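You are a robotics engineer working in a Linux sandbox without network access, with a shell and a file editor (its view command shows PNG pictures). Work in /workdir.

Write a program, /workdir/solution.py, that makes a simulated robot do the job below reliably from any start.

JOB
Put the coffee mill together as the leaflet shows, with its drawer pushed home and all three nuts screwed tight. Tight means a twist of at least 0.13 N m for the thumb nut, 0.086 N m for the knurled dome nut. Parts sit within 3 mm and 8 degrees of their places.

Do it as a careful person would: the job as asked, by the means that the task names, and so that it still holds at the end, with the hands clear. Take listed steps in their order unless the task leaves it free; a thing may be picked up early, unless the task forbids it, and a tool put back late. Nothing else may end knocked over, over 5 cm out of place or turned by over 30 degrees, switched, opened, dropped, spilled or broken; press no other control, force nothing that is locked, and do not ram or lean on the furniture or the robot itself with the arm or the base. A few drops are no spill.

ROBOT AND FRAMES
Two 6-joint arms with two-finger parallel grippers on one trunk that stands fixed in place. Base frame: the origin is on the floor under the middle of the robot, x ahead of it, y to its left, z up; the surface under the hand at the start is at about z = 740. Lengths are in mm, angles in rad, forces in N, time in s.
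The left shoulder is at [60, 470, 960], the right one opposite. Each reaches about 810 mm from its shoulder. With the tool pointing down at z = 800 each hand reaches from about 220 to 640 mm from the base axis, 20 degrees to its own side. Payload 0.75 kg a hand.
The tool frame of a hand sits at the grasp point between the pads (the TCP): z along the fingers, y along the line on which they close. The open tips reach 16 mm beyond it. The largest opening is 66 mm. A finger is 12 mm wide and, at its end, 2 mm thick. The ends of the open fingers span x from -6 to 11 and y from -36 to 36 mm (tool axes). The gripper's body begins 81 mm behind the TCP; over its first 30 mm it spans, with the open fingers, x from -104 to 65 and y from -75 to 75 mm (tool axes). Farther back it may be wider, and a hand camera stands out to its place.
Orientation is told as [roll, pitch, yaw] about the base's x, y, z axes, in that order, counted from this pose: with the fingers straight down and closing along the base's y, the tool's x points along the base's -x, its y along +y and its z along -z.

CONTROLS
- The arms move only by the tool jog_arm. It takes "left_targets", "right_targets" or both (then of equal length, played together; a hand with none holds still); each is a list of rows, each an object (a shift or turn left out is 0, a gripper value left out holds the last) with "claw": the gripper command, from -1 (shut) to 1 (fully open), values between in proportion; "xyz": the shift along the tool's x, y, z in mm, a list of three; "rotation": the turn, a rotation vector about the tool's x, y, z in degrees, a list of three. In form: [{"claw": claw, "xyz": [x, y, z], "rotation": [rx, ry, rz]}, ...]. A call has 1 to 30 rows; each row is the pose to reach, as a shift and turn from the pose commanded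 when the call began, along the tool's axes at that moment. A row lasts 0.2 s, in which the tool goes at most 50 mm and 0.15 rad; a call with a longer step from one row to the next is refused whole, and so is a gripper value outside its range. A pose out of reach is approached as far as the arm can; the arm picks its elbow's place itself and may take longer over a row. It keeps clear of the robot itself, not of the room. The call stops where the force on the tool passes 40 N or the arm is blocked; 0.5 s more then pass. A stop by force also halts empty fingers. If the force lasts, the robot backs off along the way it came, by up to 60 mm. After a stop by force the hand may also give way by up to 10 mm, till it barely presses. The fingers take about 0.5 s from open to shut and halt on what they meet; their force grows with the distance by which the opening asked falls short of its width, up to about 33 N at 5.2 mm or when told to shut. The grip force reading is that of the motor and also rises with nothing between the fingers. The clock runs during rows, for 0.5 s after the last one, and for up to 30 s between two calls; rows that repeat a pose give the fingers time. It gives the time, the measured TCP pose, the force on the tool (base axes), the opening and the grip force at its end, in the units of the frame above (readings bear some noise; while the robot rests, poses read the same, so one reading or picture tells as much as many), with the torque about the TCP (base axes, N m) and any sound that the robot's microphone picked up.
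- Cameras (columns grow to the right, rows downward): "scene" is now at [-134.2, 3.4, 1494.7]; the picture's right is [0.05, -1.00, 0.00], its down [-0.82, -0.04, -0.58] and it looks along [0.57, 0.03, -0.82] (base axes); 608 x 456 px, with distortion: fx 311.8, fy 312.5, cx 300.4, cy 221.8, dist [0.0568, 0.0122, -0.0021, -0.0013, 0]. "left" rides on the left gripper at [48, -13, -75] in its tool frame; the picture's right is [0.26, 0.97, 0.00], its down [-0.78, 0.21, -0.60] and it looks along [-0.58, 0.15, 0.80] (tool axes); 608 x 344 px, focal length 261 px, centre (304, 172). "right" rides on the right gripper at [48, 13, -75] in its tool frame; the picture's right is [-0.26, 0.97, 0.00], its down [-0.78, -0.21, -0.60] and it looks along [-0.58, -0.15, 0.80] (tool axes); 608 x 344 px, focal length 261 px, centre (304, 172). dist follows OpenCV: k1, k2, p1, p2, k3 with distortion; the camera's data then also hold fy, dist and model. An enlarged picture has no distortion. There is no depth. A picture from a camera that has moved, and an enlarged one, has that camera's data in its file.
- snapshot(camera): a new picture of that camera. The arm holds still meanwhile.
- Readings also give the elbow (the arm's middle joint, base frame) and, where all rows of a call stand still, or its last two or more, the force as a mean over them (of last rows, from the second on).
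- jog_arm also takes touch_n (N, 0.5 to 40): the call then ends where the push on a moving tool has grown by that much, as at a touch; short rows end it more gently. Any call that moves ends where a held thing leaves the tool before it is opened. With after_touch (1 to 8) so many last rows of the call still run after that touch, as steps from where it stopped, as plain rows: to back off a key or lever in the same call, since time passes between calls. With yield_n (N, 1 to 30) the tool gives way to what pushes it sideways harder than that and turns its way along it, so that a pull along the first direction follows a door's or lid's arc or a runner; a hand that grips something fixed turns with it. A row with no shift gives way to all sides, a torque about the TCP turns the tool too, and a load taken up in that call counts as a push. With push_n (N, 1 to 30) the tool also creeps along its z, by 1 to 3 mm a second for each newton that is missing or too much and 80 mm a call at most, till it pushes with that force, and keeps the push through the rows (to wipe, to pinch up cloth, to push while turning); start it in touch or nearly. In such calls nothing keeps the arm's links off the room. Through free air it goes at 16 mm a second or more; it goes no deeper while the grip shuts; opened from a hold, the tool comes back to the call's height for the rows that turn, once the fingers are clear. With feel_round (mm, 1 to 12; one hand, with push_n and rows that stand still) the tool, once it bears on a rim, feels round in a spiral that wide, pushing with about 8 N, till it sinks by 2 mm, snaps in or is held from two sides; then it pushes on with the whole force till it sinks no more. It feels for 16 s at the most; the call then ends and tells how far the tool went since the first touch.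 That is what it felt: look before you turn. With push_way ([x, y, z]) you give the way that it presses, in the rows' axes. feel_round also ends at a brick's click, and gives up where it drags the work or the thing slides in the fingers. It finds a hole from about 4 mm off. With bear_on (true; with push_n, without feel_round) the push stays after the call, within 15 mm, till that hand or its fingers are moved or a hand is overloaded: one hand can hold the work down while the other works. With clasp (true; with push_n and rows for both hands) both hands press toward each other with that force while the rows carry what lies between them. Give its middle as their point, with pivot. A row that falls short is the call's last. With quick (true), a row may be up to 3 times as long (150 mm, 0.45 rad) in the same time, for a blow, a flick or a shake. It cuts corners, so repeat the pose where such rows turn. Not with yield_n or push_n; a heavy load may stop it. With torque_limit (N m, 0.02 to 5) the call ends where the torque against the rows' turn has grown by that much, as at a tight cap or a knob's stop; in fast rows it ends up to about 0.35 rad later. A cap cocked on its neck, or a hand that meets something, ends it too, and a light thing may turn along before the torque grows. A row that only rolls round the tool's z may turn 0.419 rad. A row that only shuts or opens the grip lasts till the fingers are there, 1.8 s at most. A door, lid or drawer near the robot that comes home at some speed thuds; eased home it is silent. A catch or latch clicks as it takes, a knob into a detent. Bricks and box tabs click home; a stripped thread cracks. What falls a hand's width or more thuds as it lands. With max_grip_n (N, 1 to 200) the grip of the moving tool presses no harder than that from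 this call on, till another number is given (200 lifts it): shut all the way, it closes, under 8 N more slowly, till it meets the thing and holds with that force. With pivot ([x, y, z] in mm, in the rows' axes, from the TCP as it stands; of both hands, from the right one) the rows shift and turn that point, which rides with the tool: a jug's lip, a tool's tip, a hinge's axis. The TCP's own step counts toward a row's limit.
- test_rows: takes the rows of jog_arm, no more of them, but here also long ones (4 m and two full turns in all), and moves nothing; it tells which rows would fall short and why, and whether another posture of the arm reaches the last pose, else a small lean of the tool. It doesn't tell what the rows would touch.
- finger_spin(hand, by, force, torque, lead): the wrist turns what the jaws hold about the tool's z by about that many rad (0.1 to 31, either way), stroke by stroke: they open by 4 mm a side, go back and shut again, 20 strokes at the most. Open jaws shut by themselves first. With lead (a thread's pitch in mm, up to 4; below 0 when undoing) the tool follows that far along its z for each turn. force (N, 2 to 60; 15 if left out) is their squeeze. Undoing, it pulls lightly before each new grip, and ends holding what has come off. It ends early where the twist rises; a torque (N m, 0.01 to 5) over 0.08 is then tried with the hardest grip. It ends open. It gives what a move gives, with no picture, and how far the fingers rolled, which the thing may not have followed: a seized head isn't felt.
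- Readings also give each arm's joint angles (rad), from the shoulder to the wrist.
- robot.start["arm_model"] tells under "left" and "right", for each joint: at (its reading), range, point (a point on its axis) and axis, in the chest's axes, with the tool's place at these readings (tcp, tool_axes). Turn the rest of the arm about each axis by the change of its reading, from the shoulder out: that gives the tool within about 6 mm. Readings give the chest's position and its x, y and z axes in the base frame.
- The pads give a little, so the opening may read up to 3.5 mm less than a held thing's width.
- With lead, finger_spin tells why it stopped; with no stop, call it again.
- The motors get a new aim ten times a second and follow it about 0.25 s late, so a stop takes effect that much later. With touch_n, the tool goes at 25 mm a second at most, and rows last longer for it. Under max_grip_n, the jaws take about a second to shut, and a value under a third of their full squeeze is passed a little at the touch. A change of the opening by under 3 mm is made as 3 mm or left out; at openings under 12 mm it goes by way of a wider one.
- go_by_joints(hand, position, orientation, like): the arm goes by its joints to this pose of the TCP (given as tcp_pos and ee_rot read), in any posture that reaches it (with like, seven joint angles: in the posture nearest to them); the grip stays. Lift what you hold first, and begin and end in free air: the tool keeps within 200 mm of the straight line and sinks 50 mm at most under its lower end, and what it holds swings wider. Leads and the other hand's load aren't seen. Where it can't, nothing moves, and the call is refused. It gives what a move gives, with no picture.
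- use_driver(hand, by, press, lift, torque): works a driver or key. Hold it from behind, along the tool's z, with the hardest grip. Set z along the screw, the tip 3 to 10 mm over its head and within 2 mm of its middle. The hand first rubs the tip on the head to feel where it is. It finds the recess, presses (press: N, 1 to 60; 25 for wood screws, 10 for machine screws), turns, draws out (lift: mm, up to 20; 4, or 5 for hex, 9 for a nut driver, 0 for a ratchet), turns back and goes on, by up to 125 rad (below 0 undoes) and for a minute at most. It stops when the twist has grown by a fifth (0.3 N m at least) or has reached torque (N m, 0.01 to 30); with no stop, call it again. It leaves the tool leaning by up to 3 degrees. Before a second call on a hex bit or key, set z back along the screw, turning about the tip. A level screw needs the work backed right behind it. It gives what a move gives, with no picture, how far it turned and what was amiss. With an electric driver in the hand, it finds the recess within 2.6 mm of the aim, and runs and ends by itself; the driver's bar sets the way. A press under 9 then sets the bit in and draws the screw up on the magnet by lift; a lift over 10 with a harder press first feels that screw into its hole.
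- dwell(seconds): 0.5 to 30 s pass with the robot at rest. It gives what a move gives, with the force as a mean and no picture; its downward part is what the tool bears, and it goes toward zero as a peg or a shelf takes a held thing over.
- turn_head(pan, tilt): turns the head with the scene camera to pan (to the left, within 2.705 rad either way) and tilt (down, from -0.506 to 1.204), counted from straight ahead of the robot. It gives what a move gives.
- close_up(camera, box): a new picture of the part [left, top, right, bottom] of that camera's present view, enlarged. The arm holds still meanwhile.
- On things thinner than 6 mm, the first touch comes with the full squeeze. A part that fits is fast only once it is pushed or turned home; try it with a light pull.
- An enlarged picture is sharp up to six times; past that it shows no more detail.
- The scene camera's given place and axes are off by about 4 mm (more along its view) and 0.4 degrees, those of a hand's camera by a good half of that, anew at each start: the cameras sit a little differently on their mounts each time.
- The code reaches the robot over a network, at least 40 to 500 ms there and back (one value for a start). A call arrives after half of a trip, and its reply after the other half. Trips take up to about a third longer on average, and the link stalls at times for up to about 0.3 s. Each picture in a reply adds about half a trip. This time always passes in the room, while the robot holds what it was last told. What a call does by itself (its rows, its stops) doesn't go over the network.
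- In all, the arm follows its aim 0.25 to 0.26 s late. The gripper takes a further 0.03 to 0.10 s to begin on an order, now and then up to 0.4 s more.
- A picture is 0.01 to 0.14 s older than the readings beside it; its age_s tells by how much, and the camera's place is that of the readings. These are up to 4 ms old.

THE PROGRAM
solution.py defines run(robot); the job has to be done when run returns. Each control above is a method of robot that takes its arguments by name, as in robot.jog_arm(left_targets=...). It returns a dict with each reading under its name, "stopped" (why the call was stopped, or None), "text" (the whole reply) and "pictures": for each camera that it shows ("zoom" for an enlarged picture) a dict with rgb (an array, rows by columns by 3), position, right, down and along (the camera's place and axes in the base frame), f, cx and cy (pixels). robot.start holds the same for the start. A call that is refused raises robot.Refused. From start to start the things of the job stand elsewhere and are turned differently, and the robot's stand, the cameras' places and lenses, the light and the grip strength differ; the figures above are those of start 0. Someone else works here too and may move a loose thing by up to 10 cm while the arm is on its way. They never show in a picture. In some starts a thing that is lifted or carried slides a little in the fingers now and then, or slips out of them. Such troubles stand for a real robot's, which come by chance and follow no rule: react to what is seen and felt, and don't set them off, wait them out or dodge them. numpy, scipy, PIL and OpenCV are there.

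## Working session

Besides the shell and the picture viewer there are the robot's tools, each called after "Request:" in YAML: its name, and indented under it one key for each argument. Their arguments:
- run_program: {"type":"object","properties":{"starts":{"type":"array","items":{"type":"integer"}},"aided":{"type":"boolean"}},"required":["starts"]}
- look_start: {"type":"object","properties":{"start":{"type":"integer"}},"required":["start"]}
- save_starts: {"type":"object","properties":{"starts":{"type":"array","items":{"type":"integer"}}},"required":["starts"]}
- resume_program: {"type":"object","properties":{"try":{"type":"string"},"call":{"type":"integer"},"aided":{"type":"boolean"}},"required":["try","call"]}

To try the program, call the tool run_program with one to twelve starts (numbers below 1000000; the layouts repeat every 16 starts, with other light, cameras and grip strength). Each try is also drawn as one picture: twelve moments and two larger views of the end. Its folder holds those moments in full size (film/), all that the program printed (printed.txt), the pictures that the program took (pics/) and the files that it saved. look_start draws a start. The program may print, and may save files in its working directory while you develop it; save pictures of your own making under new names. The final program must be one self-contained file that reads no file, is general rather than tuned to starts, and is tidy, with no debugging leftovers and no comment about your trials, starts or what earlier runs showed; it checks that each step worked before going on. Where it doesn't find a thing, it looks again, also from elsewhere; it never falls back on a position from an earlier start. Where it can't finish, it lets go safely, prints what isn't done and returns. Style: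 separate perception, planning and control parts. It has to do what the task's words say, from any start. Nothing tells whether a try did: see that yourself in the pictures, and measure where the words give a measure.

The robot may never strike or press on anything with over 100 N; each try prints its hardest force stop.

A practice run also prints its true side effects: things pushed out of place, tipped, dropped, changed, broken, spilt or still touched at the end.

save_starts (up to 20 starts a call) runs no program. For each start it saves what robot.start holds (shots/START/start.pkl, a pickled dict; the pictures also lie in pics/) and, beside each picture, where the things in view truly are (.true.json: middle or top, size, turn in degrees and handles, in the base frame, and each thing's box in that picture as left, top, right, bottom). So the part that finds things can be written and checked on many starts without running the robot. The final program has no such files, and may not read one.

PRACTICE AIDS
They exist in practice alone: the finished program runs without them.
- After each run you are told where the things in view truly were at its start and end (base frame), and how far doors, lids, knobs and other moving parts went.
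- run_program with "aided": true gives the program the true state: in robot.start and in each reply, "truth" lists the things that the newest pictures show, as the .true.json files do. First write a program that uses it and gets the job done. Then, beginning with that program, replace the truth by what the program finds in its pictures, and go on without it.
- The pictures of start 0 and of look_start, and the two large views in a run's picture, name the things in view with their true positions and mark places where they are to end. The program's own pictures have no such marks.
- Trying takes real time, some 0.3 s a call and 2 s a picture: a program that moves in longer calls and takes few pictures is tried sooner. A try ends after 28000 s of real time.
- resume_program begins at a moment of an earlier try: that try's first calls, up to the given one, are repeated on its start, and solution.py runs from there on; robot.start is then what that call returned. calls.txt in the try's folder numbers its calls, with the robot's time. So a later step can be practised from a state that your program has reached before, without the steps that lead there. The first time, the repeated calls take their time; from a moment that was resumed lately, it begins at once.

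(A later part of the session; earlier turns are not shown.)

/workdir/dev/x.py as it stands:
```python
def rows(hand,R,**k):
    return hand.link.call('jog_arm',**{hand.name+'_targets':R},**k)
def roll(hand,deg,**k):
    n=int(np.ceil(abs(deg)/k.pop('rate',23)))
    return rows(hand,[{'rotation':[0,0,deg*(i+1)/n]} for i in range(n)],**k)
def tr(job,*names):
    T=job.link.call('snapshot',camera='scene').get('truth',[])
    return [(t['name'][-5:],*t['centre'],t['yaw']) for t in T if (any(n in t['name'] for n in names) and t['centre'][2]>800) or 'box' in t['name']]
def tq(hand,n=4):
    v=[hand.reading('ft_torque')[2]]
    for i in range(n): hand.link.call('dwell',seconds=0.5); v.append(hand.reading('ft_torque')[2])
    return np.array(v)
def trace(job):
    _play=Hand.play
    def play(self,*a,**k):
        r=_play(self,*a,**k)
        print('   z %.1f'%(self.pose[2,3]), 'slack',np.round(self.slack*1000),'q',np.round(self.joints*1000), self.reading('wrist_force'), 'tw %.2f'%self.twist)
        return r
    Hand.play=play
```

Request:
run_program:
  starts: [0,2,11,4,6,9,10,12]
  aided: true

```text
start 0: the program ran to its end; ended at 321 s after 157 calls; force stops 0; side effects: mill crank is still touched; picture: runs/047_start0/film.png
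truly, at the start (base frame, mm): coffee mill box middle [440.0, 120.0, 791.0], turned -164.0 degrees; mill drawer middle [534.0, 431.0, 768.0], turned 68.0 degrees; ring burr middle [410.0, 258.0, 759.0], turned 86.0 degrees; burr spindle middle [613.0, 280.0, 804.0], turned -93.0 degrees; mill hopper middle [613.0, -136.0, 776.0], turned 80.0 degrees; mill crank middle [460.0, -106.0, 768.0], turned -90.0 degrees; thumb nut middle [428.0, -28.0, 758.0], turned -35.0 degrees; thumb nut middle [525.0, -39.0, 758.0], turned -108.0 degrees; knurled dome nut middle [492.0, -208.0, 760.0], turned 148.0 degrees; hopper board middle [545.0, -105.0, 745.0], turned -90.0 degrees
truly, at the end (base frame, mm): coffee mill box middle [310.0, -75.0, 791.0], turned -179.0 degrees; mill drawer middle [534.0, 431.0, 768.0], turned 68.0 degrees; ring burr middle [410.0, 258.0, 759.0], turned 86.0 degrees; burr spindle middle [613.0, 280.0, 804.0], turned -93.0 degrees; mill hopper middle [613.0, -136.0, 776.0], turned 80.0 degrees; mill crank middle [325.0, -266.0, 783.0], turned -178.0 degrees; thumb nut middle [428.0, -28.0, 758.0], turned -35.0 degrees; thumb nut middle [525.0, -39.0, 758.0], turned -108.0 degrees; knurled dome nut middle [492.0, -208.0, 760.0], turned 148.0 degrees; hopper board middle [545.0, -105.0, 745.0], turned -90.0 degrees; burr board middle [545.0, 328.0, 752.0], turned -93.0 degrees
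Could not take: toppled.
Could not take: the crank has slipped out of the fingers.
Could not take: the crank is not where it was.

start 2: the program ran to its end; ended at 126 s after 76 calls; force stops 0; side effects: mill crank is still touched; picture: runs/047_start2/film.png
truly, at the start (base frame, mm): coffee mill box middle [460.0, 105.0, 791.0], turned 0.0 degrees; mill drawer middle [437.0, 384.0, 769.0], turned 115.0 degrees; ring burr middle [507.0, 274.0, 762.0], turned 12.0 degrees; burr spindle middle [614.0, 284.0, 804.0], turned -94.0 degrees; mill hopper middle [605.0, -105.0, 776.0], turned -90.0 degrees; mill crank middle [383.0, -143.0, 758.0], turned 39.0 degrees; thumb nut middle [468.0, -72.0, 758.0], turned 45.0 degrees; thumb nut middle [520.0, -105.0, 758.0], turned 90.0 degrees; knurled dome nut middle [436.0, -226.0, 750.0], turned 101.0 degrees; hopper board middle [545.0, -105.0, 745.0], turned -90.0 degrees; burr board middle [548.0, 334.0, 752.0], turned -94.0 degrees
truly, at the end (base frame, mm): coffee mill box middle [310.0, -23.0, 791.0], turned -177.0 degrees; mill drawer middle [437.0, 384.0, 769.0], turned 115.0 degrees; ring burr middle [507.0, 274.0, 762.0], turned 12.0 degrees; burr spindle middle [614.0, 284.0, 804.0], turned -94.0 degrees; mill hopper middle [605.0, -105.0, 776.0], turned -90.0 degrees; mill crank middle [379.0, -139.0, 779.0], turned 23.0 degrees; thumb nut middle [468.0, -72.0, 758.0], turned 45.0 degrees; knurled dome nut middle [436.0, -226.0, 750.0], turned 101.0 degrees; hopper board middle [545.0, -105.0, 745.0], turned -90.0 degrees
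Could not take: toppled.

start 11: the program ran to its end; ended at 116 s after 71 calls; force stops 0; side effects: mill crank is still touched; picture: runs/047_start11/film.png
truly, at the start (base frame, mm): coffee mill box middle [566.0, 5.0, 791.0], turned 82.0 degrees; mill drawer middle [432.0, 261.0, 769.0], turned -48.0 degrees; ring burr middle [567.0, 301.0, 760.0], turned -86.0 degrees; burr spindle middle [626.0, 151.0, 804.0], turned -91.0 degrees; mill hopper middle [605.0, -205.0, 776.0], turned -90.0 degrees; mill crank middle [408.0, -300.0, 765.0], turned 55.0 degrees; thumb nut middle [534.0, -148.0, 758.0], turned 108.0 degrees; thumb nut middle [600.0, -331.0, 748.0], turned 16.0 degrees; knurled dome nut middle [546.0, -337.0, 750.0], turned 88.0 degrees; hopper board middle [545.0, -205.0, 745.0], turned -90.0 degrees; burr board middle [557.0, 198.0, 752.0], turned -91.0 degrees
truly, at the end (base frame, mm): coffee mill box middle [293.0, -77.0, 791.0], turned 179.0 degrees; mill drawer middle [432.0, 261.0, 769.0], turned -48.0 degrees; ring burr middle [567.0, 301.0, 760.0], turned -86.0 degrees; burr spindle middle [626.0, 151.0, 804.0], turned -91.0 degrees; mill hopper middle [605.0, -205.0, 776.0], turned -90.0 degrees; mill crank middle [393.0, -304.0, 787.0], turned 39.0 degrees; thumb nut middle [534.0, -148.0, 758.0], turned 108.0 degrees; knurled dome nut middle [546.0, -337.0, 750.0], turned 88.0 degrees; hopper board middle [545.0, -205.0, 745.0], turned -90.0 degrees
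Could not take: toppled.

start 4: the program ran to its end; ended at 120 s after 70 calls; force stops 0; side effects: mill crank is still touched; picture: runs/047_start4/film.png
truly, at the start (base frame, mm): coffee mill box middle [525.0, 17.0, 791.0], turned -79.0 degrees; mill drawer middle [474.0, 335.0, 767.0], turned -109.0 degrees; ring burr middle [447.0, 147.0, 762.0], turned 16.0 degrees; burr spindle middle [620.0, 181.0, 804.0], turned -89.0 degrees; mill hopper middle [621.0, -198.0, 776.0], turned -89.0 degrees; mill crank middle [433.0, -246.0, 768.0], turned -46.0 degrees; thumb nut middle [442.0, -136.0, 758.0], turned -4.0 degrees; thumb nut middle [533.0, -209.0, 758.0], turned -153.0 degrees; knurled dome nut middle [445.0, -335.0, 750.0], turned -177.0 degrees; burr board middle [549.0, 224.0, 752.0], turned -89.0 degrees; hopper board middle [561.0, -199.0, 745.0], turned -89.0 degrees
truly, at the end (base frame, mm): coffee mill box middle [301.0, -76.0, 791.0], turned -178.0 degrees; mill drawer middle [474.0, 335.0, 767.0], turned -109.0 degrees; ring burr middle [447.0, 147.0, 762.0], turned 16.0 degrees; burr spindle middle [620.0, 181.0, 804.0], turned -89.0 degrees; mill hopper middle [621.0, -198.0, 776.0], turned -89.0 degrees; mill crank middle [442.0, -228.0, 793.0], turned -62.0 degrees; thumb nut middle [442.0, -136.0, 758.0], turned -4.0 degrees; knurled dome nut middle [445.0, -335.0, 750.0], turned -177.0 degrees; hopper board middle [561.0, -199.0, 745.0], turned -89.0 degrees; coffee mill leaflet middle [799.0, -11.0, 873.0], turned -90.0 degrees; burr board middle [549.0, 224.0, 752.0], turned -89.0 degrees
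Could not take: toppled.

start 6: the program ran to its end; ended at 219 s after 111 calls; force stops 0; side effects: mill crank is still touched; picture: runs/047_start6/film.png
truly, at the start (base frame, mm): coffee mill box middle [520.0, 8.0, 791.0], turned -92.0 degrees; mill drawer middle [459.0, 285.0, 769.0], turned -27.0 degrees; ring burr middle [562.0, 181.0, 762.0], turned 32.0 degrees; burr spindle middle [626.0, 194.0, 804.0], turned -86.0 degrees; mill hopper middle [613.0, -192.0, 776.0], turned 100.0 degrees; mill crank middle [472.0, -266.0, 768.0], turned 86.0 degrees; thumb nut middle [521.0, -129.0, 758.0], turned 50.0 degrees; thumb nut middle [476.0, -138.0, 758.0], turned -129.0 degrees; knurled dome nut middle [401.0, -288.0, 750.0], turned 174.0 degrees; hopper board middle [545.0, -205.0, 745.0], turned -90.0 degrees; burr board middle [554.0, 235.0, 752.0], turned -86.0 degrees
truly, at the end (base frame, mm): coffee mill box middle [302.0, -76.0, 791.0], turned -179.0 degrees; mill drawer middle [459.0, 285.0, 769.0], turned -27.0 degrees; ring burr middle [562.0, 181.0, 762.0], turned 32.0 degrees; burr spindle middle [626.0, 194.0, 804.0], turned -86.0 degrees; mill hopper middle [608.0, -193.0, 776.0], turned 99.0 degrees; mill crank middle [314.0, -267.0, 782.0], turned 2.0 degrees; thumb nut middle [517.0, -129.0, 758.0], turned 50.0 degrees; thumb nut middle [472.0, -137.0, 758.0], turned -130.0 degrees; knurled dome nut middle [401.0, -288.0, 750.0], turned 174.0 degrees; hopper board middle [540.0, -205.0, 745.0], turned -91.0 degrees
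Could not take: toppled.

start 9: the program ran to its end; ended at 177 s after 105 calls; force stops 0; side effects: mill crank is still touched; picture: runs/047_start9/film.png
truly, at the start (base frame, mm): coffee mill box middle [525.0, -40.0, 791.0], turned 17.0 degrees; mill drawer middle [457.0, 220.0, 769.0], turned 3.0 degrees; ring burr middle [574.0, 216.0, 762.0], turned -49.0 degrees; burr spindle middle [625.0, 133.0, 804.0], turned -86.0 degrees; mill hopper middle [605.0, -255.0, 776.0], turned -90.0 degrees; mill crank middle [464.0, -284.0, 768.0], turned -36.0 degrees; thumb nut middle [536.0, -186.0, 758.0], turned -124.0 degrees; thumb nut middle [478.0, -168.0, 758.0], turned 136.0 degrees; knurled dome nut middle [379.0, -297.0, 750.0], turned -12.0 degrees; hopper board middle [545.0, -255.0, 745.0], turned -90.0 degrees; burr board middle [552.0, 173.0, 752.0], turned -86.0 degrees
truly, at the end (base frame, mm): coffee mill box middle [307.0, -69.0, 791.0], turned 176.0 degrees; mill drawer middle [457.0, 220.0, 769.0], turned 3.0 degrees; ring burr middle [574.0, 216.0, 762.0], turned -49.0 degrees; burr spindle middle [625.0, 133.0, 804.0], turned -86.0 degrees; mill hopper middle [605.0, -255.0, 776.0], turned -90.0 degrees; mill crank middle [305.0, -248.0, 782.0], turned -164.0 degrees; thumb nut middle [536.0, -186.0, 758.0], turned -124.0 degrees; thumb nut middle [478.0, -168.0, 758.0], turned 136.0 degrees; knurled dome nut middle [379.0, -297.0, 750.0], turned -12.0 degrees; hopper board middle [545.0, -255.0, 745.0], turned -90.0 degrees
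Could not take: toppled.

start 10: the program ran to its end; ended at 226 s after 126 calls; force stops 0; side effects: mill crank is still touched; picture: runs/047_start10/film.png
truly, at the start (base frame, mm): coffee mill box middle [500.0, -48.0, 791.0], turned -84.0 degrees; mill drawer middle [572.0, 105.0, 769.0], turned -174.0 degrees; ring burr middle [431.0, 248.0, 759.0], turned -111.0 degrees; burr spindle middle [629.0, 126.0, 804.0], turned -88.0 degrees; mill hopper middle [635.0, -346.0, 776.0], turned 139.0 degrees; mill crank middle [440.0, -290.0, 768.0], turned 94.0 degrees; thumb nut middle [520.0, -195.0, 758.0], turned 90.0 degrees; thumb nut middle [520.0, -255.0, 758.0], turned 90.0 degrees; knurled dome nut middle [460.0, -373.0, 750.0], turned 100.0 degrees; burr board middle [558.0, 168.0, 752.0], turned -88.0 degrees; hopper board middle [545.0, -255.0, 745.0], turned -90.0 degrees
truly, at the end (base frame, mm): coffee mill box middle [296.0, -65.0, 791.0], turned -173.0 degrees; mill drawer middle [572.0, 105.0, 769.0], turned -174.0 degrees; ring burr middle [431.0, 248.0, 759.0], turned -111.0 degrees; burr spindle middle [629.0, 126.0, 804.0], turned -88.0 degrees; mill hopper middle [635.0, -346.0, 776.0], turned 139.0 degrees; mill crank middle [316.0, -268.0, 782.0], turned 0.0 degrees; thumb nut middle [520.0, -195.0, 758.0], turned 90.0 degrees; thumb nut middle [520.0, -255.0, 758.0], turned 90.0 degrees; hopper board middle [545.0, -255.0, 745.0], turned -90.0 degrees
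Could not topple: the crank is not where it was.
Could not take: toppled.

start 12: the program ran to its end; ended at 156 s after 111 calls; force stops 0; side effects: mill crank is still touched; picture: runs/047_start12/film.png
truly, at the start (base frame, mm): coffee mill box middle [493.0, -76.0, 791.0], turned -106.0 degrees; mill drawer middle [521.0, 239.0, 769.0], turned 70.0 degrees; ring burr middle [630.0, 224.0, 762.0], turned 157.0 degrees; burr spindle middle [641.0, 94.0, 804.0], turned -90.0 degrees; mill hopper middle [620.0, -355.0, 776.0], turned 3.0 degrees; mill crank middle [460.0, -306.0, 768.0], turned -90.0 degrees; thumb nut middle [480.0, -231.0, 758.0], turned -88.0 degrees; thumb nut middle [527.0, -236.0, 758.0], turned 117.0 degrees; knurled dome nut middle [377.0, -333.0, 750.0], turned 105.0 degrees; burr board middle [571.0, 138.0, 752.0], turned -90.0 degrees; hopper board middle [545.0, -305.0, 745.0], turned -90.0 degrees
truly, at the end (base frame, mm): coffee mill box middle [298.0, -70.0, 791.0], turned -176.0 degrees; mill drawer middle [521.0, 239.0, 769.0], turned 70.0 degrees; ring burr middle [630.0, 224.0, 762.0], turned 157.0 degrees; burr spindle middle [641.0, 94.0, 804.0], turned -90.0 degrees; mill hopper middle [620.0, -355.0, 776.0], turned 3.0 degrees; mill crank middle [497.0, -336.0, 796.0], turned -93.0 degrees; thumb nut middle [480.0, -231.0, 758.0], turned -88.0 degrees; thumb nut middle [527.0, -236.0, 758.0], turned 117.0 degrees; knurled dome nut middle [377.0, -333.0, 750.0], turned 105.0 degrees; hopper board middle [545.0, -305.0, 745.0], turned -90.0 degrees; coffee mill leaflet middle [819.0, -76.0, 873.0], turned -90.0 degrees; burr board middle [571.0, 138.0, 752.0], turned -90.0 degrees
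Could not topple: the crank is not where it was.
Could not topple: the crank has slipped out of the fingers.
Could not take: toppled.
```

```bash
cd /workdir; for s in 0 2 11 4 6 9 10 12; do echo "== $s"; awk '/DONE bring/,0' runs/047_start$s/log.txt | grep "PINCH\|PICK\|PUT\|TROUBLE\|SCAN\|Could\|SLID\|STOP\|opening" | sed 's/TROUBLE.*\(crank [^;]*\).*/T \1/' | cut -c1-110 | tail -n +4 | uniq | head -16; done
```

```text
== 0
Could not take: toppled.
  T crank [451, -101, 761] y-89.0 t90
PICK crank right 1 26.1
  opening 22.7 [ 0.03 -0.56 -0.59 -0.07 -0.1  -0.08] 33.2
PUT crank [ 284. -297.  752.] 60 90 26.04742843367584
PICK crank right 40 13.0
  opening 22.7 [-0.82  0.6   1.34 -0.06 -0.09  0.3 ] 32.6
PUT crank [ 361. -270.  740.] 180 0 10.440727489147077
  STOP 97 jog_arm stopped in row 7 (right hand): the held thing left the tool; the commanded pose is now the m
Could not take: the crank has slipped out of the fingers.
  T crank [311, -255, 751] y37.0 t90
PICK crank right 42 13.0
Could not take: the crank is not where it was.
  T crank [249, -328, 751] y29.0 t90
PICK crank right 43 13.8
  opening 22.4 [ 1.09  0.61  0.44  0.05 -0.52 -0.67] 33.5
== 2
Could not take: toppled.
  T crank [375, -132, 758] y37.0 t0
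PICK crank right 9 2.8
  opening 18.9 [ 0.33 -0.09 -0.04 -0.    0.08  0.09] 28.6
  SLID [ 1.09  1.71 -0.28 -1.92  1.64 -7.44] 0.2697983229655074 0.39249576413818704
Could take it right [-2.   0.2  0.6  1.1  2.4  7.5]
  T crank [379, -140, 779] y23.0 t2
== 11
Could not take: toppled.
  T crank [395, -303, 764] y39.0 t8
PICK crank right 7 0.4
  opening 19.7 [-0.1  -0.76 -0.37  0.17  0.25  0.15] 32.5
Could take it right [-1.   0.1  0.  -0.  -0.4 -0.3]
  T crank [393, -304, 787] y39.0 t8
== 4
PINCH forced
Could not take: toppled.
  T crank [442, -229, 768] y-62.0 t0
PICK crank right 5 0.3
  opening 19.7 [-0.09  0.35 -0.72  0.16  0.16 -0.25] 22.7
Could take it right [ 0.3  0.3 -0.6 -0.3 -0.2 -0. ]
  T crank [442, -228, 793] y-62.0 t0
== 6
PINCH forced
Could not take: toppled.
  T crank [464, -282, 759] y97.0 t90
PICK crank right 11 27.1
  opening 4.0 [ 3.34  0.6   1.46 -0.05 -0.58  0.26] 23.4
PUT crank [ 326. -228.  752.] -135 90 25.933531670108092
PICK crank right 40 13.3
  opening 22.6 [-0.46  0.52 -0.51  0.26  0.12  0.05] 22.8
PUT crank [ 269. -270.  740.] 0 0 10.491238011699446
PICK crank right 10 0.5
  opening 19.8 [ 0.83  1.08  0.86  0.4  -0.48 -0.05] 22.9
Could take it right [ 1.  -0.   0.7  0.4  0.9  1.1]
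  T crank [314, -267, 782] y2.0 t0
== 9
PINCH forced
Could not take: toppled.
  T crank [454, -286, 761] y-46.0 t90
PICK crank right 2 26.9
  opening 3.9 [ 0.03  0.19 -0.2   0.17 -0.07  0.1 ] 30.0
PUT crank [ 255. -255.  752.] 30 90 25.987366298546434
PICK crank right 40 13.4
  opening 22.6 [ 0.04  0.71 -0.85  0.23 -0.    0.19] 29.9
PUT crank [ 340. -239.  740.] -165 0 10.832778551292657
PICK crank right 0 0.8
  opening 19.7 [ 0.66  0.57  0.12 -0.18 -0.13 -0.13] 30.3
Could take it right [-0.1  0.   0.2 -0.   0.1 -0.2]
  T crank [305, -248, 782] y-164.0 t0
== 10
PICK crank right 1 1.2
  opening 19.0 [ 0.85  0.52  0.25 -0.21  0.26 -0.2 ] 22.0
  T crank [466, -243, 761] y92.0 t90
PINCH forced
Could not take: toppled.
  T crank [466, -243, 761] y92.0 t90
PICK crank right 17 27.9
  opening 11.8 [ 0.13  0.23  1.21 -0.09  0.04  0.23] 21.6
PUT crank [ 347. -234.  752.] -150 90 25.869138314084065
  SLID [ 0.69 -0.42 -2.46 -0.71  0.01  0.43] 0.6309686008599869 0.7447869076728841
PICK crank right 40 13.4
  opening 22.7 [-0.49 -0.54 -0.55  0.22  0.37  0.17] 22.0
PUT crank [ 279. -270.  740.] 0 0 10.523345049119438
PICK crank right 10 0.5
  opening 19.9 [-0.07  0.22 -0.29  0.12  0.14 -0.41] 22.0
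Could take it right [ 0.   0.1 -0.3  0.4  0.1 -0.5]
== 12
PICK crank right 1 0.3
  opening 20.0 [-0.17 -0.91 -0.38  0.12  0.08 -0.07] 23.1
Could not topple: the crank has slipped out of the fingers.
  T crank [481, -342, 768] y-82.0 t0
PICK crank right 1 0.3
  opening 20.0 [-0.23 -0.19  0.96  0.07 -0.04 -0.03] 23.2
  T crank [496, -336, 768] y-92.0 t0
PINCH forced
Could not take: toppled.
  T crank [496, -336, 768] y-92.0 t0
PICK crank right 1 0.3
  opening 20.0 [ 0.57  0.23 -0.61 -0.04  0.47  0.06] 23.0
Could take it right [ 0.   0.1 -0.9 -0.3  0.3  0.5]
  T crank [497, -336, 796] y-93.0 t0
```

```bash
cd /workdir && cp -r src src_047 && cat build.py && python3 build.py && wc solution.py && python3 -m py_compile solution.py && echo ok && wc -l src/*.py
```

```text
"""python3 build.py [OUT]: joins src/*.py into one file without the #dev lines."""
import glob, sys
text = "\n".join(open(f).read() for f in sorted(glob.glob("/workdir/src/*.py")))
text = "".join(line for line in text.splitlines(True) if not line.rstrip().endswith("#dev"))
compile(text, "solution", "exec")
open(sys.argv[1] if len(sys.argv) > 1 else "/workdir/solution.py", "w").write(text)
  2319  13868 115702 solution.py
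ok
   207 src/a_geometry.py
   112 src/b_shapes.py
   241 src/c_fit.py
    52 src/d_cameras.py
   330 src/d_survey.py
    53 src/e_kin.py
   407 src/f_plan.py
   249 src/g_hand.py
   434 src/h_job.py
   197 src/i_steps.py
    50 src/j_run.py
  2332 total
```

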